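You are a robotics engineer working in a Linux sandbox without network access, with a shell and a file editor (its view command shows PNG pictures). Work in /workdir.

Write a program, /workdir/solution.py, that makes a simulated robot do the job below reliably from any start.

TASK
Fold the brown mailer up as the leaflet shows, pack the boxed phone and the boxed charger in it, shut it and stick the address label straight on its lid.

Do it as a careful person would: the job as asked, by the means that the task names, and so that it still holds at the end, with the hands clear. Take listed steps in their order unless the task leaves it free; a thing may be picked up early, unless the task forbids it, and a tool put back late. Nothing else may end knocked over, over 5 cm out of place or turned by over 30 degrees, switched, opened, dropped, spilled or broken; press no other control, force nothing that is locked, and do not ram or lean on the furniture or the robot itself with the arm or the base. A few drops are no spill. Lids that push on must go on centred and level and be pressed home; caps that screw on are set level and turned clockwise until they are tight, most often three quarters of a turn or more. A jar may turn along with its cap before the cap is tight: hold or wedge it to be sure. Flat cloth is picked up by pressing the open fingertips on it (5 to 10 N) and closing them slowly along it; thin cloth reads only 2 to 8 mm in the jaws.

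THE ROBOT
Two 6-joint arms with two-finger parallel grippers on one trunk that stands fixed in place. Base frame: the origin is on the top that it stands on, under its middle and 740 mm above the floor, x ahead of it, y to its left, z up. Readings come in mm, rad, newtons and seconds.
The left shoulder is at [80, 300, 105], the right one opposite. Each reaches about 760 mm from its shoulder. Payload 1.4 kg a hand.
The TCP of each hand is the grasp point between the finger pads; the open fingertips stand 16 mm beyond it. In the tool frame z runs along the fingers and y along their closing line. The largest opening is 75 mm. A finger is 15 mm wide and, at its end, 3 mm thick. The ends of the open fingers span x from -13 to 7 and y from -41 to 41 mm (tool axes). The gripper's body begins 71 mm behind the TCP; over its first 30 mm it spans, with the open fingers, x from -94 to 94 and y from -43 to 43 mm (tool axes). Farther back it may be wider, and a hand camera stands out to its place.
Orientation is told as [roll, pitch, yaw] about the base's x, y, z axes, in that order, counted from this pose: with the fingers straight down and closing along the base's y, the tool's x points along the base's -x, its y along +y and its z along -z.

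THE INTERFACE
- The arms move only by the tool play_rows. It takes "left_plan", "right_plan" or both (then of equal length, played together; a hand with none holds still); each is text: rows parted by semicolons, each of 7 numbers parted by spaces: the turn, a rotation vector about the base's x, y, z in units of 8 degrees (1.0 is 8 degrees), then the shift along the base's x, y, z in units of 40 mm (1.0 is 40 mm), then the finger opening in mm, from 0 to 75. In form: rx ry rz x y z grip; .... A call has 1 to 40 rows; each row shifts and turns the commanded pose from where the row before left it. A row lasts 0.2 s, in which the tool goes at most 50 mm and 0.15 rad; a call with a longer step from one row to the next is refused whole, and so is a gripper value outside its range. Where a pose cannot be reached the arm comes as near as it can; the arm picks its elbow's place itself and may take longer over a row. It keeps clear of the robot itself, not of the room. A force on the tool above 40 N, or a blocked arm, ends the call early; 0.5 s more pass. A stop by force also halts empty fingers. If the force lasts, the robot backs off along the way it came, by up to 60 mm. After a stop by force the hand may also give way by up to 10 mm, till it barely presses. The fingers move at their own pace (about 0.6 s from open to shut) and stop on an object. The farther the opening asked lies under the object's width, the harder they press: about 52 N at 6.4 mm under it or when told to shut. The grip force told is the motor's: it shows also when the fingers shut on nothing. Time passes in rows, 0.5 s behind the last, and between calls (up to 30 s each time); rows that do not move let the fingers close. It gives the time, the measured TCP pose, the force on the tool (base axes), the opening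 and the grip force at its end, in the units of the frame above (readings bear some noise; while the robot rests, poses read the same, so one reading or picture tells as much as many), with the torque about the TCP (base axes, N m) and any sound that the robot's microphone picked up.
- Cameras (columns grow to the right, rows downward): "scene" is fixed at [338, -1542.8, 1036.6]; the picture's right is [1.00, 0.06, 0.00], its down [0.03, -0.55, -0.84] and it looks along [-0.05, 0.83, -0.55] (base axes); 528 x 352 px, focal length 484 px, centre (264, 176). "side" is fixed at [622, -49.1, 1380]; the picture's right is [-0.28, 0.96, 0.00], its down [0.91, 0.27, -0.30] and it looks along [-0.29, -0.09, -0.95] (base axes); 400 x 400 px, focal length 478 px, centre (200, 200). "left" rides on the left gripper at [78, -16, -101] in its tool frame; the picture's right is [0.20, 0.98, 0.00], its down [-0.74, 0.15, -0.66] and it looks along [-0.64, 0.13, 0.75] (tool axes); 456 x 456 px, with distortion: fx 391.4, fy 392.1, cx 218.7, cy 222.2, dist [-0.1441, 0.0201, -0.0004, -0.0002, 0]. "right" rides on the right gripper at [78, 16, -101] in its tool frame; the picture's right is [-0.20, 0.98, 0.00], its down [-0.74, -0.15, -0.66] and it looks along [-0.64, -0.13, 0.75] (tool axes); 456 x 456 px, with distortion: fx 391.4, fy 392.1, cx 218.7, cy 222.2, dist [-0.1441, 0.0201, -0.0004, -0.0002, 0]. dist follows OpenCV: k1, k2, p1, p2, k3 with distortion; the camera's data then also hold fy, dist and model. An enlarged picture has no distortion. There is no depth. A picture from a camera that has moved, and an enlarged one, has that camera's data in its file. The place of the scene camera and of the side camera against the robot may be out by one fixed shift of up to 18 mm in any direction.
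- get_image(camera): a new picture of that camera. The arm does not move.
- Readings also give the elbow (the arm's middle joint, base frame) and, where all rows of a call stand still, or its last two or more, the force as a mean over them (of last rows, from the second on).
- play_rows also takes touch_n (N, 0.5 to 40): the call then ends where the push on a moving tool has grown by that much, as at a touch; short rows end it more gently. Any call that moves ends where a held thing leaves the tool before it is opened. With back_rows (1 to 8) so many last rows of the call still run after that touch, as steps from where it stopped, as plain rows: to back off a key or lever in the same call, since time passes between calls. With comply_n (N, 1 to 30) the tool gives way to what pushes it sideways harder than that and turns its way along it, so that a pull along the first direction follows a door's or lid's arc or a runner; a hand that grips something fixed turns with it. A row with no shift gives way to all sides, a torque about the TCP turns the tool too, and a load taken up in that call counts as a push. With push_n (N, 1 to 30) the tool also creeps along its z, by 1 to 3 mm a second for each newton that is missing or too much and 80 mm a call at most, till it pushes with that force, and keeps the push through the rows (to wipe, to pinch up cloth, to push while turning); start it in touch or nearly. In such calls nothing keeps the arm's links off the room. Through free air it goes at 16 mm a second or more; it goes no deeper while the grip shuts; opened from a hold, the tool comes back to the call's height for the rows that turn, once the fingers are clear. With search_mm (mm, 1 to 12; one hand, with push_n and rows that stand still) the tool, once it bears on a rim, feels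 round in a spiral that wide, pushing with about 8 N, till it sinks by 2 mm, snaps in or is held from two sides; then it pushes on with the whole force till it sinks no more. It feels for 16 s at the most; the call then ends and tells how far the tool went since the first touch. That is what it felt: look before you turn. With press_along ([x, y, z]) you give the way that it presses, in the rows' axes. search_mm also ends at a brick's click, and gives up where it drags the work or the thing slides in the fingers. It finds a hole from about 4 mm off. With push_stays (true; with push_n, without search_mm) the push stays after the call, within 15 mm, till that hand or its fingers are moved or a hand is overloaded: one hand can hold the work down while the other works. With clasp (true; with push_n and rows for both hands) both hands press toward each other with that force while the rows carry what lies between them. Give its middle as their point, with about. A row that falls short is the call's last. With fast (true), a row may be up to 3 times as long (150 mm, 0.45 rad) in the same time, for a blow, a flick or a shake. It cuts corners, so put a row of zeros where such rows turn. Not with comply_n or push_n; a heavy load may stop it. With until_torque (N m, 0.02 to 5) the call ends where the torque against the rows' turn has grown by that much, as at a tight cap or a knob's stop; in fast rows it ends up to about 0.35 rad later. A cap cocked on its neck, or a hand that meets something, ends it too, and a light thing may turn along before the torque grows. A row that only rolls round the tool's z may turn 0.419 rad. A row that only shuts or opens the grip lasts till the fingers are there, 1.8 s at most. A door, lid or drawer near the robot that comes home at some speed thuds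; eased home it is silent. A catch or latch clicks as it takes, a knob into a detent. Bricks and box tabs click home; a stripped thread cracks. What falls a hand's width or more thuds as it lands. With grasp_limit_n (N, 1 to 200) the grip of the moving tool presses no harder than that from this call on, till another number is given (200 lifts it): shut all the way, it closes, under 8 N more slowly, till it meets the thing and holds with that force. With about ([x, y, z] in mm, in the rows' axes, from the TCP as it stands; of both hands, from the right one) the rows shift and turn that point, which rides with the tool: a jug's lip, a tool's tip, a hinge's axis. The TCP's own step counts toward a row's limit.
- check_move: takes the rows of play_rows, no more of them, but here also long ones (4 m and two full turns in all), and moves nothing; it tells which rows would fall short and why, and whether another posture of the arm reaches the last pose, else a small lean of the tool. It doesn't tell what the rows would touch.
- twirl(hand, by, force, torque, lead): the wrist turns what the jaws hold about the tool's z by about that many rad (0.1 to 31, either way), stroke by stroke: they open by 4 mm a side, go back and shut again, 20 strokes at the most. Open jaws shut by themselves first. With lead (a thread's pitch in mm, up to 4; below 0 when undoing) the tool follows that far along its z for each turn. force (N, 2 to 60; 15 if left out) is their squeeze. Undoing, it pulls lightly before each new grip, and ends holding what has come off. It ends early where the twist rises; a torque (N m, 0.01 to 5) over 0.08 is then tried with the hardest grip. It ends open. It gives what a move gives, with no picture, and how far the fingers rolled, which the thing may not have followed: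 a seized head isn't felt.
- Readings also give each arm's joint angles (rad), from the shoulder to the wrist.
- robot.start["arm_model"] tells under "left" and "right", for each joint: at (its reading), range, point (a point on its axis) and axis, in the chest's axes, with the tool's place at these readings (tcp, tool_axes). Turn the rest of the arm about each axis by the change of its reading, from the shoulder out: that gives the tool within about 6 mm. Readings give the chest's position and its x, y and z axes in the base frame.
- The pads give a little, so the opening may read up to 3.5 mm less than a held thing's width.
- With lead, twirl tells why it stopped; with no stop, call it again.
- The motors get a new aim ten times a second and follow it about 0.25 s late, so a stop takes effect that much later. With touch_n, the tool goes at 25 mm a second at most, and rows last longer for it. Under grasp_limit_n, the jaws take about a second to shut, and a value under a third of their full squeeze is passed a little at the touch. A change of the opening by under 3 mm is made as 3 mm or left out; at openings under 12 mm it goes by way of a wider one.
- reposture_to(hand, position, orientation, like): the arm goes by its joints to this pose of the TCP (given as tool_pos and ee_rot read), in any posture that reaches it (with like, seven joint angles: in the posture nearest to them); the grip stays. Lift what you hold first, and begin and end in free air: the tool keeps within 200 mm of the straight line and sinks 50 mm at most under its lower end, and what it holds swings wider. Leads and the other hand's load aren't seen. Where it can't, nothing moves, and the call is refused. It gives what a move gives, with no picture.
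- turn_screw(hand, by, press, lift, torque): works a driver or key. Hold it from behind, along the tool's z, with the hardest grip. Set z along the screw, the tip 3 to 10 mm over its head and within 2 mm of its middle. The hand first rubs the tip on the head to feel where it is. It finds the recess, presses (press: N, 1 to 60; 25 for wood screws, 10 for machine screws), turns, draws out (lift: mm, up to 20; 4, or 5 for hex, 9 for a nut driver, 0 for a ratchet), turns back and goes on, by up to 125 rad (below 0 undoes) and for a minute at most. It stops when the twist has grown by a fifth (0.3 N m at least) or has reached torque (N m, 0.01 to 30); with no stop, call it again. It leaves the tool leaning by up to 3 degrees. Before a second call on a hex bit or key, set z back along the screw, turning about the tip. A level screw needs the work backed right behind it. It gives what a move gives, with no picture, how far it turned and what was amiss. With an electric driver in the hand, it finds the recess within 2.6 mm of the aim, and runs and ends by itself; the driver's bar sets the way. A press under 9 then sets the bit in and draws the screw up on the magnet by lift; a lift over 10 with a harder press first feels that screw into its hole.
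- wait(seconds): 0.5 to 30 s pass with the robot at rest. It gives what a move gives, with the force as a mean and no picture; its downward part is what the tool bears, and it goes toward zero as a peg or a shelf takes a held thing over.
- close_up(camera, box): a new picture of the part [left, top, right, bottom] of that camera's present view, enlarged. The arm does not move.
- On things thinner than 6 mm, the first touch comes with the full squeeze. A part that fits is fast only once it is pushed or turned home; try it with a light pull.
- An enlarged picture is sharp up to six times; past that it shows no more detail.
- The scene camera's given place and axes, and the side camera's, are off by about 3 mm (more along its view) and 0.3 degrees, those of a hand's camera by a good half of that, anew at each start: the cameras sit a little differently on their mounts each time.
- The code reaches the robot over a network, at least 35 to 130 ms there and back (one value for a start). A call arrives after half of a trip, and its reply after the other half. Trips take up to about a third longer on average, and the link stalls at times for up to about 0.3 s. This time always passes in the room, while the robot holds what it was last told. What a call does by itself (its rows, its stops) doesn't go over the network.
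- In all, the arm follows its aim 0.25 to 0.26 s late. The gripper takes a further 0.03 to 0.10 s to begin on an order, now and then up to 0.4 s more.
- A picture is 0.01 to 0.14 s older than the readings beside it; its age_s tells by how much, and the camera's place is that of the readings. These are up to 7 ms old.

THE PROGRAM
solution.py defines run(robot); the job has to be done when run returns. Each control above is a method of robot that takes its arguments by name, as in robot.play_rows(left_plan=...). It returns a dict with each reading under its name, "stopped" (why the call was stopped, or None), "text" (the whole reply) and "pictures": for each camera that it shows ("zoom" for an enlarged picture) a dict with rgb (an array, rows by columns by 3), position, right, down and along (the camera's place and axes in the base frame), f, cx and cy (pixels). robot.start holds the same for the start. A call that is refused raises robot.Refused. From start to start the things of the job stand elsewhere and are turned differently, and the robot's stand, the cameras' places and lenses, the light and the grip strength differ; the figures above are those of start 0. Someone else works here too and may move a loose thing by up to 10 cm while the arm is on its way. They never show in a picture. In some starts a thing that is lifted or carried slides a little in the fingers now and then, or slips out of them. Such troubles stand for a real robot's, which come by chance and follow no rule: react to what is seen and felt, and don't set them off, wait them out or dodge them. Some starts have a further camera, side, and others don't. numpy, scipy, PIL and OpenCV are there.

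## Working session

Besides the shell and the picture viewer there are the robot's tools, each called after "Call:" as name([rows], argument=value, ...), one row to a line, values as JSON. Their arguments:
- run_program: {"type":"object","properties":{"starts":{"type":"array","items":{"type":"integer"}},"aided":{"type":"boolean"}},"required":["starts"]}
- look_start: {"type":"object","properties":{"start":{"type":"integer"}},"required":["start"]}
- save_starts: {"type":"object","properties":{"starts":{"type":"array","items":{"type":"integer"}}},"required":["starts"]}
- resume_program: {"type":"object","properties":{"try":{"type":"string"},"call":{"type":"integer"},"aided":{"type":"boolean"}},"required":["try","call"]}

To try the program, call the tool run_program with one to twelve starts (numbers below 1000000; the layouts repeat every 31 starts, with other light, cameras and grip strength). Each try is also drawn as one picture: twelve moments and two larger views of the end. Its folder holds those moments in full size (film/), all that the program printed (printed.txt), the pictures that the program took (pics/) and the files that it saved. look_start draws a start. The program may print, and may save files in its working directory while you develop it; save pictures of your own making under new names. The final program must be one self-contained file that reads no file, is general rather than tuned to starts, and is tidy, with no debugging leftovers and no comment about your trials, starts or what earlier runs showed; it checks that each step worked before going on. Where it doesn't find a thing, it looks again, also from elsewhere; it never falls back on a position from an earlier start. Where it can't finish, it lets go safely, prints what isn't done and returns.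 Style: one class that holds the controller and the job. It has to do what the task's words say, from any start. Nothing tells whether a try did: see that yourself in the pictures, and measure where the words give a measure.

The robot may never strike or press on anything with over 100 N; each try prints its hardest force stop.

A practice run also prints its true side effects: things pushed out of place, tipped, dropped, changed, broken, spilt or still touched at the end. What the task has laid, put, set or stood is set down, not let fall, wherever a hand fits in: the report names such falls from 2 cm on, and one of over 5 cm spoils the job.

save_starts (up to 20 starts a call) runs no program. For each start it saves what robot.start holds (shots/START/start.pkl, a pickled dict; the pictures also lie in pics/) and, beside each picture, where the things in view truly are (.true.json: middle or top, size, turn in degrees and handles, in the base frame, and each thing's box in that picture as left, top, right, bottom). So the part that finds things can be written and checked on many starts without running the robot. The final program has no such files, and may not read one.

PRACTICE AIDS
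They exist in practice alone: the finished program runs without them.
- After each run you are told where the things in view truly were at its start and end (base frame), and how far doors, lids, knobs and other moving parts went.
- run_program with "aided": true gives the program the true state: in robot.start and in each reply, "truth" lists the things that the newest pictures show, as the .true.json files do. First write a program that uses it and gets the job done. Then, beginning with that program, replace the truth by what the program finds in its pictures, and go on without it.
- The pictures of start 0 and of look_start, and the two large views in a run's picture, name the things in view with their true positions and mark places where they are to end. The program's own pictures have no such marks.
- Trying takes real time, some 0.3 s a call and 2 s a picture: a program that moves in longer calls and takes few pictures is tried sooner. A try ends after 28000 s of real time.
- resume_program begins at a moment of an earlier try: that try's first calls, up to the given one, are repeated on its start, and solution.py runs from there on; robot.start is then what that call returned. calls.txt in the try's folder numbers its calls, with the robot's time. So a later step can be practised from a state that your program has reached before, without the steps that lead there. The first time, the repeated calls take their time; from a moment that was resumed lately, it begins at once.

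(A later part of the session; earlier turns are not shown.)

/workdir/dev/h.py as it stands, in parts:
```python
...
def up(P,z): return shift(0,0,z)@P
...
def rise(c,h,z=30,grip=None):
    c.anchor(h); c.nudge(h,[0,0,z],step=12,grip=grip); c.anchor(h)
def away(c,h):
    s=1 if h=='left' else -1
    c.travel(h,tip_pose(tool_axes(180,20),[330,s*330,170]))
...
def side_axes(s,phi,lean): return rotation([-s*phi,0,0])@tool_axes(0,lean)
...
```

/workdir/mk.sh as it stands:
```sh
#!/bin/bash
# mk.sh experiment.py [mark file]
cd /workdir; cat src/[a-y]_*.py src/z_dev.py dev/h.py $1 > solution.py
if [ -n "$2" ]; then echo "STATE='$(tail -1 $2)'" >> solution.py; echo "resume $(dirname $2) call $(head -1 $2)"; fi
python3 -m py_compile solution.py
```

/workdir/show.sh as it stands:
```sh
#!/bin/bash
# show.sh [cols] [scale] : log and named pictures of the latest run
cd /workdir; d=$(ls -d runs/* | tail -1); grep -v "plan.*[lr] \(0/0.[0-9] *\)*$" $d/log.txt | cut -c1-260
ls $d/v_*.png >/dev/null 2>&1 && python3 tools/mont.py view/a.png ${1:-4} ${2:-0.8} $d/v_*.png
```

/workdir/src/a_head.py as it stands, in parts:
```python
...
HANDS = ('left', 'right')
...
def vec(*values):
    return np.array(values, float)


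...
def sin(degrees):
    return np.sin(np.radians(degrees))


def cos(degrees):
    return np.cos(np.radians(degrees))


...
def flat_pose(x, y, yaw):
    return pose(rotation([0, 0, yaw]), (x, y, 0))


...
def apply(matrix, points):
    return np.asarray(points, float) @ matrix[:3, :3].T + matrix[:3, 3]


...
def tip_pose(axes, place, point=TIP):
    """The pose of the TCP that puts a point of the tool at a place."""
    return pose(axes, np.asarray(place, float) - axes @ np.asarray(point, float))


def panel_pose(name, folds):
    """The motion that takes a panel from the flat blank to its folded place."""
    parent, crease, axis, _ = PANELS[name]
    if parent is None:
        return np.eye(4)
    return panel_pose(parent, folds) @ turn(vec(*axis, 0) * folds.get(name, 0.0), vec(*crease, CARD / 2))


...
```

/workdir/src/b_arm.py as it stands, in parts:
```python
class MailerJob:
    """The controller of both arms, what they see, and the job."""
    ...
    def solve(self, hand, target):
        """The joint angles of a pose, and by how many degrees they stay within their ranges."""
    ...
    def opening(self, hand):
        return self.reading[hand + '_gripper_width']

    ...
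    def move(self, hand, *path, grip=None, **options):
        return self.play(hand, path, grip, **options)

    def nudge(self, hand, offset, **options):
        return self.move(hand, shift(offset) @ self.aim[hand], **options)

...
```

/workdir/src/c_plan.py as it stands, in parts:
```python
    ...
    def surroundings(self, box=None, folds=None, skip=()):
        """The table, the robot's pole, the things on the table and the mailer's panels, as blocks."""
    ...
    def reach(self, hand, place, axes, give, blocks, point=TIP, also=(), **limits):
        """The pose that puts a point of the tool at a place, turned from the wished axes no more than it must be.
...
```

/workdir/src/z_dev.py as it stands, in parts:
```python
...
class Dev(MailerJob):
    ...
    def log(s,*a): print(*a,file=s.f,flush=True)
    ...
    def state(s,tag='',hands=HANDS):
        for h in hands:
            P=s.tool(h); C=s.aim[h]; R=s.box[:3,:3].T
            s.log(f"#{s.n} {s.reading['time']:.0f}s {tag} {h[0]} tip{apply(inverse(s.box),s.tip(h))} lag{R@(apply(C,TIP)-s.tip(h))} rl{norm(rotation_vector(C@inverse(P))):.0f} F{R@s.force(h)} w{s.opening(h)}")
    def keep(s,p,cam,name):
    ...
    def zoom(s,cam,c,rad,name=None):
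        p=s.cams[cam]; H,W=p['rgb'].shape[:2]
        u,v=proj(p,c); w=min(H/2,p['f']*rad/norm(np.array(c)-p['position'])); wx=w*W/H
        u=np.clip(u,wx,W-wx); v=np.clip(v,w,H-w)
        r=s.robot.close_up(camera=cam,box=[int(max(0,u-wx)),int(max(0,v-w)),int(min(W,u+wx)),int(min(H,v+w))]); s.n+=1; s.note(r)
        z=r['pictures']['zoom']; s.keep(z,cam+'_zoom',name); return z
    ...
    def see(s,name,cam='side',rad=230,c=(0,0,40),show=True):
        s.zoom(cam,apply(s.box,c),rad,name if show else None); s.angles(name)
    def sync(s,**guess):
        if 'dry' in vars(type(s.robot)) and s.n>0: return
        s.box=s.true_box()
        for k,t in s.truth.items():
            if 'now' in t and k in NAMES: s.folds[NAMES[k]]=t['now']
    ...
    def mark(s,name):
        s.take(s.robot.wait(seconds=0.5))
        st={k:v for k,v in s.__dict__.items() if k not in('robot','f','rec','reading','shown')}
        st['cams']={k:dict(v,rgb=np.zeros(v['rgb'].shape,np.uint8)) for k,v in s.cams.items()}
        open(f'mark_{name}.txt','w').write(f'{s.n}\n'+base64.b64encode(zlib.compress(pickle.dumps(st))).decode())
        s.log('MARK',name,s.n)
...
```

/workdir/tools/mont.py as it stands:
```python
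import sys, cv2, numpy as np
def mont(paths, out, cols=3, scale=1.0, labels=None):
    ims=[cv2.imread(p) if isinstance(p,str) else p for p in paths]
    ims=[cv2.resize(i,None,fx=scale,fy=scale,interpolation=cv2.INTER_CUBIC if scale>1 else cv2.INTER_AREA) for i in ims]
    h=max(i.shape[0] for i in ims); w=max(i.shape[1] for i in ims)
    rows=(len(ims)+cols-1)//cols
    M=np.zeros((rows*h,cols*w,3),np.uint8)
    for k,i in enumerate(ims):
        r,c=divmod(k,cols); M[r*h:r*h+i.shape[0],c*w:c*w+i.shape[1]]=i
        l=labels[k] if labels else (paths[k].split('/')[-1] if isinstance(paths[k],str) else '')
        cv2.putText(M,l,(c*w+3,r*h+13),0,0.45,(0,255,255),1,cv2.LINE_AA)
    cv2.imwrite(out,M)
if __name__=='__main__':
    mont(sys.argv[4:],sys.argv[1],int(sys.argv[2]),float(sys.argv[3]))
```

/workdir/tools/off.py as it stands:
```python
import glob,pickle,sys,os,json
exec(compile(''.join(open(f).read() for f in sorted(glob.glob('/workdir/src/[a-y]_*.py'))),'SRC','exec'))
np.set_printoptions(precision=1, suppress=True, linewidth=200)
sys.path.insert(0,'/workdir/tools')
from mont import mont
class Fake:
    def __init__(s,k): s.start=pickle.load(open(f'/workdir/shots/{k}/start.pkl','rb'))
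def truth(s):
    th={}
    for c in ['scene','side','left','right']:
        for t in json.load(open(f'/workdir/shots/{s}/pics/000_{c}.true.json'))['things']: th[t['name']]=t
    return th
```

```bash
cd /workdir && ./show.sh 3 0.9
```

```text
#252 443s raised r tip[ 14.8 112.8 103.8] lag[ 0.2 -1.   0.7] rl1 F[-3.3  4.1  0.4] w0.0
  T#253 raised [321. -12.   2.] -155 0 back=88 front=90 be-=90 fe-=90 i-=98 o-=90 r-=82 lid=-19? be+=89 fe+=98 i+=5 o+=84 r+=6 flap=-1?
#255 446s roll r tip[ 13.2 102.5  75.1] lag[ 4.   2.4 -4.4] rl2 F[-1.9  1.9  3.2] w56.8
#256 448s roll r tip[13.8 92.1 62.8] lag[ 4.   3.1 -4.9] rl2 F[0.2 1.8 2.8] w54.0
#257 449s roll r tip[14.4 90.9 51.6] lag[ 3.4  1.8 -4. ] rl2 F[-3.7  1.2  2.8] w50.2
#259 451s roll r tip[13.9 90.2 38.4] lag[ 4.2  5.9 -5.3] rl2 F[ 0.6 -0.5  5.3] w42.2
#260 452s roll r tip[13.6 92.9 24.2] lag[ 4.3  6.2 -3.4] rl2 F[-3.4 -0.5  2.9] w35.0
#262 454s roll r tip[12.1 95.9 15.8] lag[ 8.3  9.6 -7.3] rl3 F[ 1.9 -2.1 13.6] w26.8
   >> stopped in row 6 (right hand): the held thing left the tool; the commanded pose is now the measured one
#263 456s squeeze r tip[ 14.2 102.5  20.7] lag[0. 0. 0.] rl0 F[-0.6 -0.1  0.7] w17.3
#264 457s squeeze r tip[ 14.8 102.6  20.6] lag[0.2 0.4 0.4] rl0 F[ 1.6  1.  -0.9] w17.3
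  T#265 squeeze [321. -12.   2.] -155 0 back=88 front=90 be-=90 fe-=90 i-=98 o-=90 r-=82 lid=-19? be+=90 fe+=90 i+=109 o+=90 r+=69 flap=-1?
#266 459s up r tip[ 13.5 104.   27.8] lag[1.5 1.5 1.2] rl0 F[-0.5 -0.1 -0.4] w9.6
  T#267 up [321. -12.   2.] -155 0 back=88 front=90 be-=90 fe-=90 i-=98 o-=90 r-=82 lid=-19? be+=90 fe+=90 i+=110 o+=90 r+=69 flap=-1?
#270 464s light r tip[ 13.7 104.3  37.2] lag[1.3 1.2 0.8] rl0 F[-2.5 -0.8  0.2] w8.6
#271 466s down r tip[ 14.3 104.6  32.6] lag[ 0.7  0.9 -8.6] rl1 F[ 5.6 -0.4 23. ] w8.6
  T#272 down [321. -13.   2.] -155 0 back=88 front=90 be-=90 fe-=90 i-=98 o-=90 r-=82 lid=-19? be+=90 fe+=90 i+=110 o+=90 r+=70 flap=-1?
  T#275 off [321. -13.   2.] -155 0 back=88 front=90 be-=90 fe-=90 i-=98 o-=90 r-=82 lid=-19? be+=90 fe+=90 i+=109 o+=90 r+=69 flap=-1?
  T#277 done [321. -13.   2.] -155 0 back=88 front=90 be-=90 fe-=90 i-=98 o-=90 r-=82 lid=-19? be+=90 fe+=90 i+=109 o+=90 r+=69 flap=-1?
  T#278 done [321. -13.   2.] -155 0 back=88 front=90 be-=90 fe-=90 i-=98 o-=90 r-=82 lid=-19? be+=90 fe+=90 i+=109 o+=90 r+=69 flap=-1?
MARK side2 279
```

View /workdir/view/a.png

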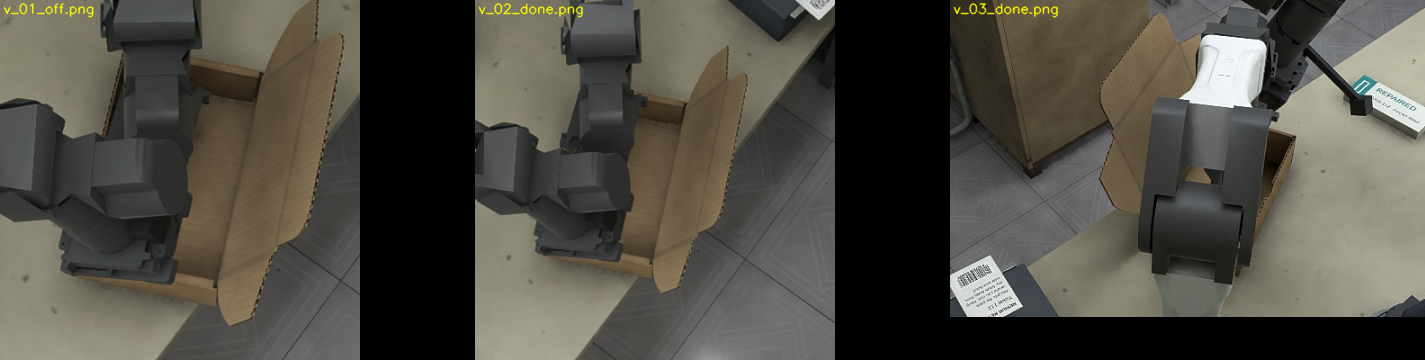

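```bash
cd /workdir && ls runs/039_start13 runs/042_start13; tail -28 runs/039_start13/calls.txt | cut -c1-250; echo; tail -14 runs/042_start13/calls.txt | cut -c1-250; cat runs/039_start13/solution.py 2>/dev/null | tail -22 | cut -c1-300
```

```text
runs/039_start13:
calls.txt
film
film.png
log.txt
mark_side1.txt
pics
printed.txt
rec.pkl
solution.py
v_01_off.png
v_09_film.png

runs/042_start13:
calls.txt
film
film.png
log.txt
mark_side2.txt
pics
printed.txt
rec.pkl
solution.py
v_01_off.png
v_02_done.png
v_03_done.png
188 325.0 s play_rows
189 328.6 s play_rows
190 328.6 s close_up
191 329.8 s play_rows
192 329.9 s close_up
193 331.0 s play_rows
194 331.1 s close_up
195 332.2 s play_rows
196 332.3 s close_up
197 333.2 s play_rows
198 333.3 s close_up
199 334.5 s play_rows
200 337.2 s play_rows
201 337.3 s close_up
202 338.4 s play_rows
203 338.5 s close_up
204 339.6 s play_rows
205 339.7 s close_up
206 340.9 s play_rows
207 340.9 s close_up
208 342.7 s play_rows
209 342.7 s close_up
210 343.9 s play_rows
211 344.9 s play_rows
212 346.6 s play_rows
213 348.0 s play_rows
214 348.1 s close_up
215 349.1 s wait

266 459.3 s play_rows
267 459.3 s close_up
268 460.7 s play_rows
269 461.8 s play_rows
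270 463.6 s play_rows
271 465.6 s play_rows
272 465.6 s close_up
273 466.6 s play_rows
274 468.6 s play_rows
275 468.6 s close_up
276 470.6 s play_rows
277 470.6 s close_up
278 470.7 s close_up
279 471.8 s wait
        if a>goal-1 or norm(F)>28: break
        d=arc(min(goal+1,a+8))-p; d[1]=0
        c.nudge(h,c.box[:3,:3]@(d*1.3),step=4)
    c.state(f'est {a:.0f} k {k}'); c.take(c.robot.wait(seconds=secs)); c.see('held',c=(0,0,60),show=False)
def overfold(c,h,f,Y,R,goal=160,secs=10):
    n='front' if f>0 else 'back'; g=(10,12,12); a0=c.folds[n]
    arc=lambda a,r,off=0:vec(f*(66.4+r*cos(a)+off*sin(a)),Y,1.5+r*sin(a)-off*cos(a))
    W=plan(c,h,[(arc(a0,50,35)+[0,0,10],R(a0),g,{})]+[(arc(a,50,-2),R(a),g,{}) for a in np.linspace(a0,135,6)],skip=[n,'lid','flap',('wing',1),('wing',-1),(n+' ear',1),(n+' ear',-1)],tag='over')
    c.travel(h,W[0],0); c.move(h,*W[1:],step=10); bear(c,h,f,goal,secs)
    c.move(h,*W[::-1],step=10); c.see('off',show=False); c.sync()
def exp(c):
    h='left'; s=-1; c.sync()
    sk=[(n,s) for n in('outer','rim','inner','front ear','back ear')]
    def at(Y,z,w): return c.reach(h,apply(c.box,[15,s*Y,z]),c.box[:3,:3]@side_axes(s,0,25),(0,12,0),c.surroundings(skip=sk),opening=w,margin=0)[0]
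    def fine(tag): c.zoom('side',apply(c.box,(0,s*100,20)),90); c.log(tag,c.opening(h),[c.truth['left '+k]['now'] for k in('outer wall','wall top','inner wall')])
    c.move(h,at(105,85,30),grip=30); c.move(h,at(105,34,30),step=8)
    for g in(4,10):
        c.move(h,grip=0,rest=6,grasp_limit_n=g); fine('squeeze')
        for k in range(3): c.nudge(h,[0,0,-6],step=2,tag='down'); fine('down')
        c.move(h,grip=20); fine('open'); c.move(h,at(105,34,30),step=8)
    c.move(h,grip=30,grasp_limit_n=200); rise(c,h,70); c.nudge(h,c.box[:3,:3]@vec(0,-100,0)); c.see('off',rad=80,c=(0,s*100,20)); c.sync(); c.mark('side1')
STATE='eJzt2Ht8nFWdMPCkSXrjVpEFBFkL7Avh1hcooIIwAy0ECa2lYFEE0kkySSakmTSZaVNKsVzaAg4u2uFWEFnQF+VVUT/uCgqdAVGQyysKyApUykXkaqtiKVroPjPzPCFJWxr23XX/+X4//WSey5lzfuec3znPM11ce+Ve/1BVtihfn6vuzjf+KFeX6c1mOvKlC9s296bnd0+ck0h1JXvLV2q7E3OS+WE3cqNbkt2Z3mT+rHx9QzxbqbChOLNYOYhXLlQlc7V9qXPDUueEpeKzbwwPxkalahYk5ucbi
```

```bash
cd /workdir && cat > dev/x8.py <<'EOF'
def exp(c):
    h='right'; s=1; c.sync()
    def fine(tag): c.zoom('side',apply(c.box,(0,s*100,20)),90); c.log(tag,c.opening(h),[c.truth['right '+k]['now'] for k in('outer wall','wall top','inner wall')])
    P=c.box@tip_pose(side_axes(s,0,20),[5,s*102,72])
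    c.move(h,up(P,15),grip=0); c.move(h,P,step=6,tag='over')
    for k in range(5):
        c.nudge(h,[0,0,-4],step=2,tag='press'); fine('p')
        if 'click' in c.reading['text']: break
    rise(c,h,40); fine('off'); c.sync(); c.mark('side2')
    away(c,'right'); away(c,'left'); c.see('done',rad=220,c=(-40,0,80)); c.see('done','scene',rad=220,c=(-40,0,80)); c.mark('box')
EOF
./mk.sh dev/x8.py runs/042_start13/mark_side2.txt
```

```text
resume runs/042_start13 call 279
```

Call:
resume_program(try="042_start13", call=279, aided=true)

```text
start 13: the program ran to its end; ended at 491 s after 22 calls; force stops 0; side effects: none; picture: runs/043_start13/film.png
truly, at the start (base frame, mm): brown mailer middle [262.0, 17.0, 2.0], turned 92.0 degrees; boxed phone middle [286.0, -343.0, 9.0], turned -174.0 degrees; brown mailer inside top [258.0, 16.0, 3.0], turned 92.0 degrees; boxed charger middle [173.0, -410.0, 10.0], turned 87.0 degrees; address label middle [367.0, 341.0, 75.0], turned 83.0 degrees; label feeder middle [330.0, 346.0, 38.0], turned 83.0 degrees; brown mailer right front ear middle [354.0, 155.0, 2.0], turned to -0.0 degrees (shut 90.0, open 0.0); brown mailer right inner wall middle [254.0, 226.0, 2.0], turned to 0.0 degrees (shut 90.0, open 0.0); brown mailer left inner wall middle [270.0, -193.0, 2.0], turned to 0.0 degrees (shut 90.0, open 0.0); brown mailer right wall top middle [255.0, 191.0, 2.0], turned to 0.0 degrees (shut 90.0, open 0.0); brown mailer left front ear middle [364.0, -115.0, 2.0], turned to -0.0 degrees (shut 90.0, open 0.0); brown mailer left wall top middle [268.0, -158.0, 2.0], turned to 0.0 degrees (shut 90.0, open 0.0); brown mailer right outer wall middle [257.0, 156.0, 2.0], turned to 0.0 degrees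 (shut 90.0, open 0.0); brown mailer left outer wall middle [267.0, -123.0, 2.0], turned to 0.0 degrees (shut 90.0, open 0.0); brown mailer front wall middle [360.0, 20.0, 2.0], turned to 0.0 degrees (shut 90.0, open 0.0); brown mailer right back ear middle [160.0, 148.0, 2.0], turned to 0.0 degrees (shut 90.0, open 0.0)
truly, at the end (base frame, mm): brown mailer middle [321.0, -13.0, 2.0], turned -65.0 degrees; boxed phone middle [286.0, -345.0, 9.0], turned -174.0 degrees; brown mailer inside top [325.0, -11.0, 3.0], turned -65.0 degrees; boxed charger middle [173.0, -410.0, 10.0], turned 87.0 degrees; address label middle [367.0, 341.0, 75.0], turned 83.0 degrees; label feeder middle [330.0, 346.0, 38.0], turned 83.0 degrees; brown mailer left lid wing middle [354.0, 135.0, 127.0], turned to 0.1 degrees (shut 90.0, open 0.0); brown mailer right wall top middle [365.0, -108.0, 66.0], turned to 69.5 degrees (shut 90.0, open 0.0); brown mailer right front ear middle [332.0, -123.0, 32.0], turned to 89.6 degrees (shut 90.0, open 0.0); brown mailer right outer wall middle [367.0, -111.0, 33.0], turned to 89.9 degrees (shut 90.0, open 0.0); brown mailer left wall top middle [277.0, 83.0, 65.0], turned to 81.6 degrees (shut 90.0, open 0.0); brown mailer right inner wall middle [364.0, -105.0, 36.0], turned to 109.1 degrees (shut 90.0, open 0.0); brown mailer left outer wall middle [276.0, 86.0, 33.0], turned to 89.6 degrees (shut 90.0, open 0.0); brown mailer right lid wing middle [455.0, -84.0, 127.0], turned to 0.1 degrees (shut 90.0, open 0.0); brown mailer left inner wall middle [279.0, 80.0, 34.0], turned to 97.6 degrees (shut 90.0, open 0.0); brown mailer right back ear middle [399.0, -92.0, 33.0], turned to 89.6 degrees (shut 90.0, open 0.0)
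truly, parts that move: brown mailer right front ear turns from 90 (shut) to 0 (open) degrees: -0 at the start, -0 to 97.7 on the way, 89.6 at the end; brown mailer right inner wall turns from 90 (shut) to 0 (open) degrees: 0 at the start, 0 to 110.7 on the way, 109.1 at the end; brown mailer left inner wall turns from 90 (shut) to 0 (open) degrees: 0 at the start, 0 to 97.7 on the way, 97.6 at the end; brown mailer right wall top turns from 90 (shut) to 0 (open) degrees: 0 at the start, 0 to 99.3 on the way, 69.5 at the end; brown mailer left front ear turns from 90 (shut) to 0 (open) degrees: -0 at the start, -0 to -0 on the way, -0 at the end; brown mailer left wall top turns from 90 (shut) to 0 (open) degrees: 0 at the start, 0 to 81.6 on the way, 81.6 at the end; brown mailer right outer wall turns from 90 (shut) to 0 (open) degrees: 0 at the start, 0 to 90.4 on the way, 89.9 at the end; brown mailer left outer wall turns from 90 (shut) to 0 (open) degrees: 0 at the start, 0 to 89.6 on the way, 89.6 at the end
```

```bash
cd /workdir && ./show.sh 3 1.3
```

```text
#281 474s over r tip[  5.3 102.8  75.4] lag[-0.3 -0.8 -3.4] rl0 F[ 0.7 -0.6  1.5] w0.0
#282 475s press r tip[  5.6 103.5  71.6] lag[-0.6 -1.5 -3.6] rl0 F[-0.1 -0.6  0.8] w0.0
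p 0.0 [89.9, 69.3, 109.4]
#284 476s press r tip[  5.4 103.5  69.5] lag[-0.4 -1.5 -5.5] rl0 F[-0.3 -0.9  6.8] w0.0
p 0.0 [89.9, 69.5, 109.2]
#286 477s press r tip[  5.5 103.5  68.7] lag[-0.5 -1.5 -8.7] rl0 F[ 0.7 -0.7 15.2] w0.0
p 0.0 [89.9, 69.7, 109.0]
#288 478s press r tip[  5.5 102.8  67.5] lag[ -0.5  -0.8 -11.5] rl0 F[ 3.7 -0.2 22.6] w0.0
p 0.0 [89.9, 69.8, 108.9]
#290 479s press r tip[  6.2 102.6  64.3] lag[ -1.2  -0.6 -12.3] rl0 F[ 4.7  0.7 24.3] w0.0
p 0.0 [89.9, 69.8, 108.8]
off 0.0 [89.9, 69.5, 109.1]
MARK side2 294
  T#299 done [321. -13.   2.] -155 0 back=88? front=90? be-=90 fe-=90? i-=98 o-=90 r-=82 lid=-19? be+=90 fe+=90 i+=109 o+=90 r+=70 flap=-1?
  T#300 done [321. -13.   2.] -155 0 back=88? front=90? be-=90 fe-=90? i-=98 o-=90 r-=82 lid=-19? be+=90 fe+=90 i+=109 o+=90 r+=70 flap=-1?
MARK box 301
```

View /workdir/view/a.png

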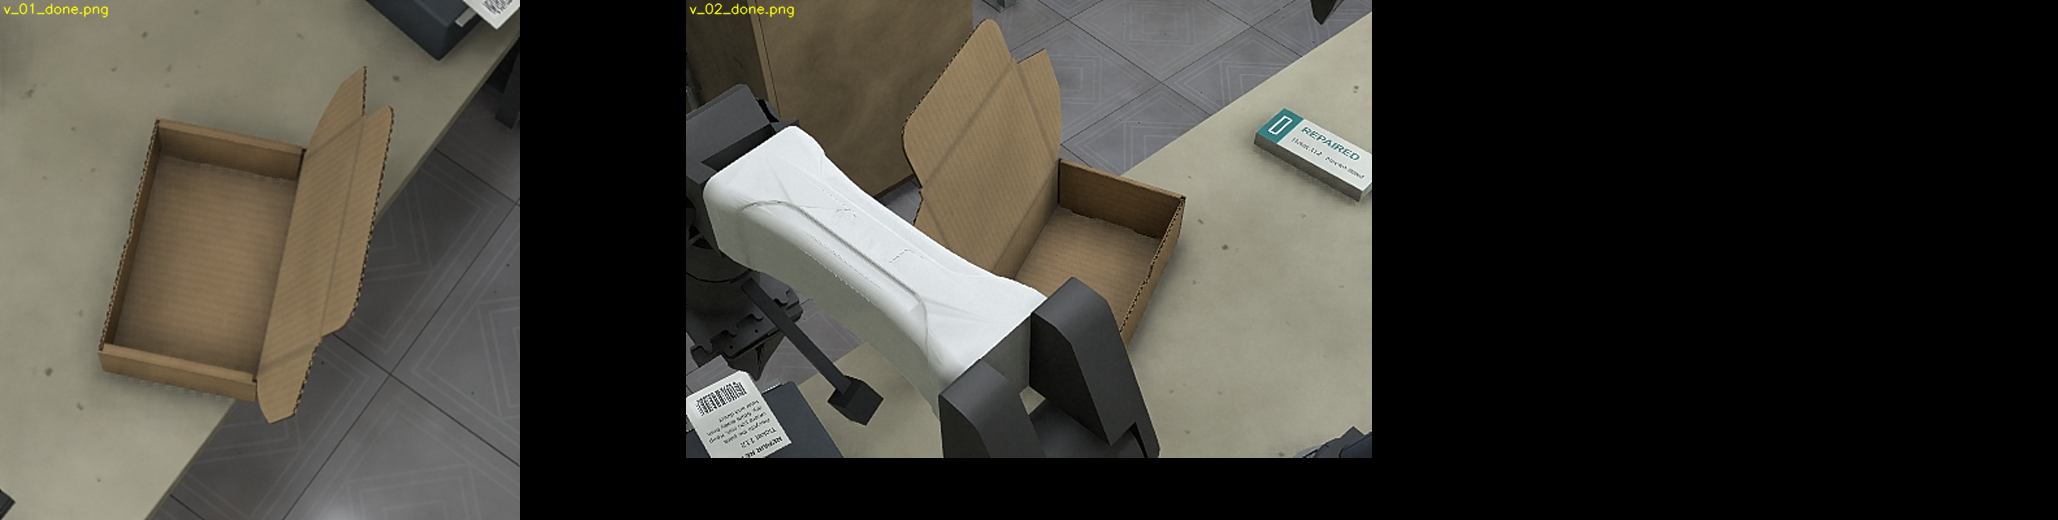

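```bash
cd /workdir && sed -i 's/ w{s.opening(h)}")/ w{s.opening(h)} g{s.reading[h+"_grip_force"]}")/' src/z_dev.py && python3 - <<'EOF'
s=open('/workdir/src/z_dev.py').read()
s=s.replace('''g{s.reading[h+"_grip_force"]}''',"""g{s.reading[h+'_grip_force']}""")
open('/workdir/src/z_dev.py','w').write(s)
EOF
cat > dev/x8.py <<'EOF'
def exp(c):
    h='right'; s=1; c.sync()
    sk=[(n,s) for n in('outer','rim','inner','front ear','back ear')]
    def at(Y,z,w): return c.reach(h,apply(c.box,[15,s*Y,z]),c.box[:3,:3]@side_axes(s,0,25),(0,12,0),c.surroundings(skip=sk),opening=w,margin=0)[0]
    def fine(tag): c.zoom('side',apply(c.box,(0,s*100,20)),90); c.log(tag,c.opening(h),[c.truth['right '+k]['now'] for k in('outer wall','wall top','inner wall')])
    c.move(h,at(105,85,30),grip=30); c.move(h,at(105,34,30),step=8)
    for g in(4,2,10):
        c.move(h,grip=0,rest=6,grasp_limit_n=g,tag='sq'); fine('squeeze')
        hit=False
        for k in range(3): c.nudge(h,[0,0,-6],step=2,tag='down'); hit|='click' in c.reading['text']; fine('down')
        c.move(h,grip=20); fine('open'); c.move(h,at(105,34,30),step=8)
        if hit: break
    c.move(h,grip=30,grasp_limit_n=200); rise(c,h,70); c.sync(); c.mark('side2')
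    away(c,'right'); away(c,'left'); c.see('done',rad=220,c=(-40,0,80)); c.mark('box')
EOF
./mk.sh dev/x8.py runs/042_start13/mark_side2.txt
```

```text
resume runs/042_start13 call 279
```

Call:
resume_program(try="042_start13", call=279, aided=true)

```text
start 13: the program ran to its end; ended at 496 s after 21 calls; force stops 0; side effects: none; picture: runs/044_start13/film.png
truly, at the start (base frame, mm): brown mailer middle [262.0, 17.0, 2.0], turned 92.0 degrees; boxed phone middle [286.0, -343.0, 9.0], turned -174.0 degrees; brown mailer inside top [258.0, 16.0, 3.0], turned 92.0 degrees; boxed charger middle [173.0, -410.0, 10.0], turned 87.0 degrees; address label middle [367.0, 341.0, 75.0], turned 83.0 degrees; label feeder middle [330.0, 346.0, 38.0], turned 83.0 degrees; brown mailer right front ear middle [354.0, 155.0, 2.0], turned to -0.0 degrees (shut 90.0, open 0.0); brown mailer right inner wall middle [254.0, 226.0, 2.0], turned to 0.0 degrees (shut 90.0, open 0.0); brown mailer left inner wall middle [270.0, -193.0, 2.0], turned to 0.0 degrees (shut 90.0, open 0.0); brown mailer right wall top middle [255.0, 191.0, 2.0], turned to 0.0 degrees (shut 90.0, open 0.0); brown mailer left front ear middle [364.0, -115.0, 2.0], turned to -0.0 degrees (shut 90.0, open 0.0); brown mailer left wall top middle [268.0, -158.0, 2.0], turned to 0.0 degrees (shut 90.0, open 0.0); brown mailer right outer wall middle [257.0, 156.0, 2.0], turned to 0.0 degrees (shut 90.0, open 0.0); brown mailer left outer wall middle [267.0, -123.0, 2.0], turned to 0.0 degrees (shut 90.0, open 0.0); brown mailer front wall middle [360.0, 20.0, 2.0], turned to 0.0 degrees (shut 90.0, open 0.0); brown mailer right back ear middle [160.0, 148.0, 2.0], turned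 to 0.0 degrees (shut 90.0, open 0.0)
truly, at the end (base frame, mm): brown mailer middle [322.0, -14.0, 2.0], turned -65.0 degrees; boxed phone middle [286.0, -345.0, 9.0], turned -174.0 degrees; brown mailer inside top [326.0, -12.0, 3.0], turned -65.0 degrees; boxed charger middle [173.0, -410.0, 10.0], turned 87.0 degrees; address label middle [367.0, 341.0, 75.0], turned 83.0 degrees; label feeder middle [330.0, 346.0, 38.0], turned 83.0 degrees; brown mailer left lid wing middle [354.0, 134.0, 127.0], turned to 0.1 degrees (shut 90.0, open 0.0); brown mailer right wall top middle [367.0, -109.0, 65.0], turned to 80.4 degrees (shut 90.0, open 0.0); brown mailer right front ear middle [333.0, -125.0, 32.0], turned to 89.6 degrees (shut 90.0, open 0.0); brown mailer right outer wall middle [368.0, -112.0, 33.0], turned to 89.6 degrees (shut 90.0, open 0.0); brown mailer right inner wall middle [365.0, -106.0, 35.0], turned to 98.9 degrees (shut 90.0, open 0.0); brown mailer left back ear middle [312.0, 97.0, 32.0], turned to 89.6 degrees (shut 90.0, open 0.0); brown mailer left wall top middle [278.0, 82.0, 65.0], turned to 81.6 degrees (shut 90.0, open 0.0); brown mailer right lid wing middle [455.0, -85.0, 127.0], turned to 0.1 degrees (shut 90.0, open 0.0); brown mailer left outer wall middle [277.0, 85.0, 33.0], turned to 89.6 degrees (shut 90.0, open 0.0); brown mailer left inner wall middle [280.0, 78.0, 34.0], turned to 97.6 degrees (shut 90.0, open 0.0)
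truly, parts that move: brown mailer right front ear turns from 90 (shut) to 0 (open) degrees: -0 at the start, -0 to 89.6 on the way, 89.6 at the end; brown mailer right inner wall turns from 90 (shut) to 0 (open) degrees: 0 at the start, 0 to 110.8 on the way, 98.9 at the end; brown mailer left inner wall turns from 90 (shut) to 0 (open) degrees: 0 at the start, 0 to 97.6 on the way, 97.6 at the end; brown mailer right wall top turns from 90 (shut) to 0 (open) degrees: 0 at the start, 0 to 80.6 on the way, 80.4 at the end; brown mailer left front ear turns from 90 (shut) to 0 (open) degrees: -0 at the start, -0 to -0 on the way, -0 at the end; brown mailer left wall top turns from 90 (shut) to 0 (open) degrees: 0 at the start, 0 to 81.6 on the way, 81.6 at the end; brown mailer right outer wall turns from 90 (shut) to 0 (open) degrees: 0 at the start, 0 to 90 on the way, 89.6 at the end; brown mailer left outer wall turns from 90 (shut) to 0 (open) degrees: 0 at the start, 0 to 89.6 on the way, 89.6 at the end
```

```bash
cd /workdir && ./show.sh 3 1.3
```

```text
#282 478s sq r tip[ 14.  105.3  36.2] lag[ 1.  -0.3 -2.2] rl0 F[ 0.7 -0.2 -0.1] w8.9 g20.0
squeeze 8.9 [90.0, 69.2, 110.8]
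#284 479s down r tip[ 14.3 104.8  35.2] lag[ 0.7  0.2 -7.2] rl0 F[ 1.5 -0.4 12.5] w8.9 g20.0
down 8.9 [90.0, 69.4, 110.7]
   >> heard: click, click
#286 480s down r tip[ 13.7 105.9  32.4] lag[  1.3  -0.9 -10.4] rl1 F[ 5.8  0.5 22.3] w9.1 g21.4
down 9.1 [89.8, 80.6, 99.8]
#288 482s down r tip[ 13.9 105.6  27.9] lag[  1.1  -0.6 -11.9] rl1 F[ 8.6 -0.2 25.1] w9.2 g21.4
down 9.2 [89.9, 80.6, 99.7]
open 20.2 [89.6, 80.4, 98.9]
MARK side2 295
  T#299 done [322. -14.   2.] -155 0 back=89? front=90? be-=90 fe-=90? i-=98 o-=90 r-=82 lid=-19? be+=90 fe+=90 i+=99 o+=90 r+=80 flap=-1?
MARK box 300
```

```bash
cd /workdir && cat > dev/wingmap.py <<'EOF'
exec(open('/workdir/tools/off.py').read())
import itertools,time
c=MailerJob(Fake(13)); c.edge=398
F={'front':90,'back':88,'lid':-19}
for s in(1,-1): F.update({('front ear',s):90,('back ear',s):90,('outer',s):90,('rim',s):82,('inner',s):98})
c.folds.update(F)
def wing_grip(s,t,cam):
    z=vec(cos(t),-s*sin(t),0); x=cam*vec(-sin(t),-s*cos(t),0)
    return tip_pose(np.c_[x,np.cross(z,x),z],[-205,s*(96.4+np.interp(t,[0,45],[35,16])),1.5])
def room(h,P): return c.solve(h,P)[1]
for yaw in(205,180,155,130):
  for (x,y) in((320,0),(260,0),(220,0),(260,-120),(260,-220)):
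    B=flat_pose(x,y,yaw); line=f'{yaw} {x},{y}: '
    for s in(1,-1):
      res=[]
      for h,t,cam in itertools.product(HANDS,(20,30,45,60),(1,-1)):
        G=wing_grip(s,t,cam)
        for l0 in(-19,0,20):
          r=min(max(room(h,B@panel_pose(('wing',s),{**F,'lid':l,('wing',s):w})@G) for l in ((-19,) if w==0 else (l0,))) for w in(0,40,80,120,160))
          res.append((round(r),h[0],t,cam,l0))
      res.sort(reverse=True); line+=f' s{s:+d} {res[:3]}'
    print(line)
EOF
python3 dev/wingmap.py
```

```text
205 320,0:  s+1 [(-51, 'r', 60, -1, 20), (-51, 'r', 60, -1, 0), (-51, 'r', 60, -1, -19)] s-1 [(-17, 'l', 20, -1, 0), (-28, 'l', 30, -1, 0), (-35, 'l', 20, -1, 20)]
205 260,0:  s+1 [(-37, 'r', 20, -1, 20), (-37, 'r', 20, -1, 0), (-37, 'r', 20, -1, -19)] s-1 [(-19, 'l', 20, 1, 20), (-20, 'l', 30, 1, 20), (-22, 'l', 20, -1, -19)]
205 220,0:  s+1 [(-23, 'r', 60, -1, 0), (-24, 'r', 45, -1, 20), (-24, 'r', 45, -1, 0)] s-1 [(-11, 'l', 20, 1, 20), (-18, 'l', 20, -1, -19), (-19, 'l', 30, 1, 20)]
205 260,-120:  s+1 [(-37, 'r', 20, -1, 20), (-37, 'r', 20, -1, 0), (-37, 'r', 20, -1, -19)] s-1 [(-35, 'l', 20, -1, 0), (-36, 'l', 20, 1, 20), (-40, 'l', 20, 1, 0)]
205 260,-220:  s+1 [(-33, 'r', 20, -1, 20), (-33, 'r', 20, -1, 0), (-33, 'r', 20, -1, -19)] s-1 [(-30, 'r', 20, -1, 20), (-30, 'r', 20, -1, 0), (-30, 'r', 20, -1, -19)]
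180 320,0:  s+1 [(-21, 'r', 30, -1, 20), (-23, 'r', 30, -1, 0), (-26, 'r', 45, -1, 20)] s-1 [(-21, 'l', 30, -1, 20), (-23, 'l', 30, -1, 0), (-26, 'l', 45, -1, 20)]
180 260,0:  s+1 [(-12, 'r', 20, -1, 20), (-12, 'r', 20, -1, 0), (-17, 'r', 30, -1, 0)] s-1 [(-12, 'l', 20, -1, 20), (-12, 'l', 20, -1, 0), (-17, 'l', 30, -1, 0)]
180 220,0:  s+1 [(-9, 'r', 20, -1, 0), (-16, 'r', 30, -1, 0), (-19, 'r', 20, -1, 20)] s-1 [(-9, 'l', 20, -1, 0), (-16, 'l', 30, -1, 0), (-19, 'l', 20, -1, 20)]
180 260,-120:  s+1 [(-15, 'r', 45, -1, 0), (-15, 'r', 30, -1, 20), (-15, 'r', 30, -1, 0)] s-1 [(-25, 'l', 20, -1, 20), (-30, 'l', 30, -1, 20), (-34, 'l', 20, -1, 0)]
180 260,-220:  s+1 [(-22, 'r', 20, -1, 20), (-22, 'r', 20, -1, 0), (-22, 'r', 20, -1, -19)] s-1 [(-48, 'r', 20, 1, 20), (-48, 'r', 20, -1, 20), (-48, 'r', 20, -1, 0)]
155 320,0:  s+1 [(-17, 'r', 20, -1, 0), (-28, 'r', 30, -1, 0), (-35, 'r', 20, -1, 20)] s-1 [(-51, 'l', 60, -1, 20), (-51, 'l', 60, -1, 0), (-51, 'l', 60, -1, -19)]
155 260,0:  s+1 [(-19, 'r', 20, 1, 20), (-20, 'r', 30, 1, 20), (-22, 'r', 20, -1, -19)] s-1 [(-37, 'l', 20, -1, 20), (-37, 'l', 20, -1, 0), (-37, 'l', 20, -1, -19)]
155 220,0:  s+1 [(-11, 'r', 20, 1, 20), (-18, 'r', 20, -1, -19), (-20, 'r', 30, 1, 20)] s-1 [(-23, 'l', 60, -1, 0), (-24, 'l', 45, -1, 20), (-24, 'l', 45, -1, 0)]
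155 260,-120:  s+1 [(-6, 'r', 20, -1, 0), (-12, 'r', 30, -1, 0), (-16, 'r', 20, -1, -19)] s-1 [(-44, 'l', 30, 1, 20), (-45, 'r', 20, -1, 20), (-45, 'r', 20, -1, 0)]
155 260,-220:  s+1 [(-10, 'r', 45, 1, 20), (-10, 'r', 30, 1, 20), (-12, 'r', 60, 1, 20)] s-1 [(-43, 'r', 20, 1, 20), (-43, 'r', 20, 1, 0), (-46, 'r', 20, 1, -19)]
130 320,0:  s+1 [(-23, 'r', 20, -1, -19), (-29, 'r', 30, -1, -19), (-40, 'r', 20, 1, 20)] s-1 [(-94, 'r', 20, -1, 20), (-94, 'r', 20, -1, 0), (-94, 'r', 20, -1, -19)]
130 260,0:  s+1 [(-28, 'r', 20, -1, -19), (-29, 'r', 30, -1, -19), (-35, 'r', 45, -1, -19)] s-1 [(-52, 'r', 20, -1, 0), (-52, 'r', 20, -1, -19), (-56, 'r', 20, -1, 20)]
130 220,0:  s+1 [(-32, 'r', 20, -1, -19), (-33, 'r', 30, -1, -19), (-35, 'r', 45, -1, -19)] s-1 [(-45, 'l', 45, 1, 0), (-45, 'l', 45, 1, -19), (-47, 'l', 45, 1, 20)]
130 260,-120:  s+1 [(-7, 'r', 20, 1, 20), (-12, 'r', 20, 1, 0), (-13, 'r', 30, 1, 0)] s-1 [(-45, 'r', 20, -1, 20), (-45, 'r', 20, -1, 0), (-45, 'r', 20, -1, -19)]
130 260,-220:  s+1 [(-8, 'r', 20, -1, 0), (-9, 'r', 30, 1, 0), (-13, 'r', 45, 1, 0)] s-1 [(-40, 'r', 20, -1, 20), (-40, 'r', 20, -1, 0), (-40, 'r', 20, -1, -19)]
```

```bash
cd /workdir && cat > dev/wingmap.py <<'EOF'
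exec(open('/workdir/tools/off.py').read())
import itertools,time
c=MailerJob(Fake(13)); c.edge=398
F={'front':90,'back':88,'lid':-19}
for s in(1,-1): F.update({('front ear',s):90,('back ear',s):90,('outer',s):90,('rim',s):82,('inner',s):98})
c.folds.update(F)
def wing_grip(s,t,cam):
    z=vec(cos(t),-s*sin(t),0); x=cam*vec(-sin(t),-s*cos(t),0)
    return tip_pose(np.c_[x,np.cross(z,x),z],[-205,s*(96.4+np.interp(t,[0,45],[35,16])),1.5])
def room(h,P): return c.solve(h,P)[1]
s=-1
for yaw in(230,205,180,155,130):
  for (x,y) in((320,0),(250,0),(320,-150),(250,-150),(320,120),(250,120)):
    B=flat_pose(x,y,yaw); line=f'{yaw} {x},{y}: '
    res=[]
    for h,cam in itertools.product(HANDS,(1,-1)):
        row=[]
        for w in(0,40,80,120,160):
            row.append(max((min(15,round(room(h,B@panel_pose(('wing',s),{**F,'lid':l,('wing',s):w})@wing_grip(s,t,cam)))),-abs(l+19),t,l) for t in(15,30,45,60,75,90) for l in ((-19,) if w==0 else(-30,-19,0,20))))
        res.append((min(r[0] for r in row),h[0],cam,' '.join(f'{r[0]}:t{r[2]}l{r[3]}' for r in row)))
    res.sort(reverse=True); print(line,res[0])
EOF
python3 dev/wingmap.py
```

```text
230 320,0:  (-17, 'l', -1, '15:t60l-19 15:t90l-19 15:t60l-30 -5:t15l-19 -17:t15l-30')
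230 250,0:  (-16, 'l', -1, '15:t60l-19 15:t75l-19 11:t45l-30 -2:t15l-19 -16:t15l-30')
230 320,-150:  (-32, 'l', -1, '15:t75l-19 15:t90l-19 6:t30l-30 -10:t15l-30 -32:t15l-30')
230 250,-150:  (-26, 'l', 1, '-26:t60l-19 15:t75l-19 11:t15l-30 -8:t15l-30 -26:t15l-30')
230 320,120:  (-3, 'l', 1, '9:t60l-19 5:t60l20 15:t90l-19 3:t15l20 -3:t15l20')
230 250,120:  (-4, 'l', 1, '6:t90l-19 7:t90l20 8:t60l-30 -1:t15l0 -4:t15l0')
205 320,0:  (-14, 'l', -1, '15:t90l-19 15:t90l-19 15:t90l-19 8:t15l20 -14:t15l0')
205 250,0:  (-15, 'l', 1, '-6:t30l-19 -15:t30l20 15:t90l-19 3:t15l20 -5:t15l20')
205 320,-150:  (-34, 'l', -1, '15:t90l-19 15:t90l-19 15:t90l-19 -19:t15l20 -34:t15l0')
205 250,-150:  (-37, 'l', -1, '15:t75l-19 15:t90l-19 15:t75l-19 -16:t15l0 -37:t15l0')
205 320,120:  (-4, 'l', -1, '7:t60l-19 15:t90l-19 15:t90l-19 15:t30l20 -4:t15l0')
205 250,120:  (-4, 'l', -1, '1:t45l-19 15:t75l-19 15:t90l-19 8:t15l20 -4:t15l0')
180 320,0:  (2, 'l', -1, '12:t75l-19 15:t90l-19 15:t90l-19 15:t90l-19 2:t15l20')
180 250,0:  (-6, 'l', -1, '13:t60l-19 15:t90l-19 15:t90l-19 15:t30l20 -6:t15l0')
180 320,-150:  (-22, 'l', -1, '15:t90l-19 15:t90l-19 15:t90l-19 9:t15l20 -22:t15l20')
180 250,-150:  (-22, 'l', -1, '15:t90l-19 15:t90l-19 15:t90l-19 7:t15l20 -22:t15l20')
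180 320,120:  (-24, 'l', -1, '-24:t45l-19 15:t90l-19 15:t90l-19 15:t90l-19 15:t15l20')
180 250,120:  (-14, 'l', -1, '-14:t45l-19 15:t90l-19 15:t90l-19 15:t90l-19 13:t15l20')
155 320,0:  (-51, 'l', -1, '-51:t60l-19 15:t90l-19 15:t90l-19 15:t90l-19 15:t45l20')
155 250,0:  (-35, 'l', -1, '-35:t60l-19 15:t90l-19 15:t90l-19 15:t90l-19 15:t15l20')
155 320,-150:  (-2, 'l', -1, '-2:t90l-19 15:t90l-19 15:t90l-19 15:t90l-19 -1:t15l20')
155 250,-150:  (3, 'l', -1, '3:t75l-19 15:t90l-19 15:t90l-19 15:t90l-19 7:t15l20')
155 320,120:  (-41, 'l', -1, '-41:t15l-19 15:t75l-19 15:t90l-19 15:t90l-19 15:t60l0')
155 250,120:  (-30, 'l', -1, '-30:t15l-19 15:t75l-19 15:t90l-19 15:t90l-19 15:t45l20')
130 320,0:  (-79, 'r', -1, '-79:t15l-19 -66:t15l0 -43:t15l0 15:t90l-19 15:t90l-19')
130 250,0:  (-50, 'r', -1, '-50:t15l-19 -32:t15l-19 -19:t15l-30 15:t90l-19 15:t90l-19')
130 320,-150:  (-41, 'r', -1, '-41:t15l-19 -24:t15l20 -1:t15l20 15:t90l-19 15:t90l-19')
130 250,-150:  (-32, 'r', -1, '-32:t15l-19 -13:t15l0 1:t15l0 15:t90l-19 15:t75l-19')
130 320,120:  (-68, 'l', -1, '-68:t15l-19 15:t30l20 15:t90l-19 15:t90l-19 15:t90l-19')
130 250,120:  (-43, 'l', 1, '-41:t15l-19 15:t45l20 -11:t30l20 -43:t15l-30 13:t60l20')
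```

```bash
cd /workdir && cat > dev/flapmap.py <<'EOF'
exec(open('/workdir/dev/wingmap.py').read().split('s=-1')[0])
def flap_grip(s,t,cam,Y=55):
    z=vec(cos(t),-s*sin(t),0); x=cam*vec(-sin(t),-s*cos(t),0)
    return tip_pose(np.c_[x,np.cross(z,x),z],[-275,s*Y,1.5])
for yaw in(230,205,180,155,130):
  for (x,y) in((320,0),(250,0),(320,-150),(250,-150),(320,120),(250,120)):
    B=flat_pose(x,y,yaw); line=f'{yaw} {x},{y}: '
    res=[]
    for h,cam,s in itertools.product(['left'],(1,-1),(-1,)):
        row=[]
        for w in(0,30,60,90,125):
            row.append(max((min(15,round(room(h,B@panel_pose('flap',{**F,'lid':l,'flap':w})@flap_grip(s,t,cam)))),-abs(l+19)-abs(t-45)/10,t,l) for t in(0,15,30,45,60,75) for l in ((-19,) if w==0 else(-45,-30,-19,0,20))))
        res.append((min(r[0] for r in row),h[0],cam,' '.join(f'{r[0]}:t{r[2]}l{r[3]}' for r in row)))
    res.sort(reverse=True); print(line,res[0])
EOF
python3 dev/flapmap.py
```

```text
230 320,0:  (15, 'l', -1, '15:t45l-19 15:t45l-19 15:t45l-19 15:t45l-19 15:t45l-45')
230 250,0:  (14, 'l', -1, '15:t45l-19 15:t45l-19 15:t45l-19 15:t60l-19 14:t45l-45')
230 320,-150:  (15, 'l', -1, '15:t45l-19 15:t45l-19 15:t45l-19 15:t45l-19 15:t60l-30')
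230 250,-150:  (15, 'l', -1, '15:t45l-19 15:t45l-19 15:t45l-19 15:t60l-19 15:t60l-30')
230 320,120:  (15, 'l', -1, '15:t45l-19 15:t45l-19 15:t45l-19 15:t45l-19 15:t30l-45')
230 250,120:  (15, 'l', -1, '15:t60l-19 15:t45l-19 15:t45l-19 15:t45l-19 15:t30l-45')
205 320,0:  (15, 'l', -1, '15:t45l-19 15:t45l-19 15:t45l-19 15:t45l-19 15:t45l-30')
205 250,0:  (15, 'l', -1, '15:t45l-19 15:t45l-19 15:t45l-19 15:t45l-19 15:t30l-45')
205 320,-150:  (15, 'l', -1, '15:t45l-19 15:t45l-19 15:t45l-19 15:t45l-19 15:t45l-30')
205 250,-150:  (15, 'l', -1, '15:t45l-19 15:t45l-19 15:t45l-19 15:t45l-19 15:t45l-30')
205 320,120:  (13, 'l', 1, '13:t60l-19 15:t60l-45 15:t60l-19 15:t45l-19 15:t60l-30')
205 250,120:  (13, 'l', 1, '13:t75l-19 15:t45l-19 15:t45l-19 15:t45l-30 13:t75l-45')
180 320,0:  (13, 'l', -1, '13:t75l-19 15:t45l-19 15:t45l-19 15:t45l-19 15:t45l-30')
180 250,0:  (14, 'l', -1, '14:t75l-19 15:t45l-19 15:t45l-19 15:t45l-19 15:t75l-30')
180 320,-150:  (15, 'l', -1, '15:t75l-19 15:t60l-19 15:t45l-19 15:t45l-19 15:t75l-19')
180 250,-150:  (15, 'l', -1, '15:t60l-19 15:t45l-19 15:t45l-19 15:t45l-19 15:t75l-19')
180 320,120:  (-22, 'l', 1, '-22:t60l-19 15:t45l0 15:t45l-19 15:t45l-19 15:t45l-30')
180 250,120:  (-15, 'l', 1, '-15:t60l-19 15:t45l0 15:t45l-19 15:t45l-19 15:t60l-30')
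155 320,0:  (-47, 'l', 1, '-47:t60l-19 15:t45l0 15:t45l-19 15:t45l-19 15:t45l-30')
155 250,0:  (-26, 'l', 1, '-26:t75l-19 15:t45l0 15:t45l-19 15:t45l-19 15:t45l-30')
155 320,-150:  (-39, 'l', 1, '-39:t75l-19 15:t45l0 15:t45l-19 15:t45l-19 15:t45l-19')
155 250,-150:  (-12, 'l', 1, '-12:t75l-19 13:t60l20 15:t45l0 15:t45l-19 15:t60l-19')
155 320,120:  (-53, 'l', 1, '-53:t45l-19 15:t30l0 15:t45l-19 15:t45l-19 15:t45l-30')
155 250,120:  (-40, 'l', 1, '-40:t60l-19 15:t30l0 15:t45l-19 15:t45l-19 15:t45l-45')
130 320,0:  (-110, 'l', 1, '-110:t75l-19 15:t0l0 15:t30l-19 15:t45l-19 15:t45l-30')
130 250,0:  (-64, 'l', 1, '-64:t75l-19 15:t30l0 15:t45l-19 15:t45l-19 15:t45l-30')
130 320,-150:  (-181, 'l', 1, '-181:t75l-19 15:t45l20 15:t45l0 15:t45l-19 15:t45l-19')
130 250,-150:  (-122, 'l', 1, '-122:t75l-19 15:t45l20 15:t15l-19 15:t45l-19 15:t45l-19')
130 320,120:  (-76, 'l', 1, '-76:t75l-19 15:t0l0 15:t15l-19 15:t30l-19 15:t30l-30')
130 250,120:  (-45, 'l', -1, '-45:t0l-19 15:t0l0 15:t0l-19 15:t15l-19 15:t30l-45')
```

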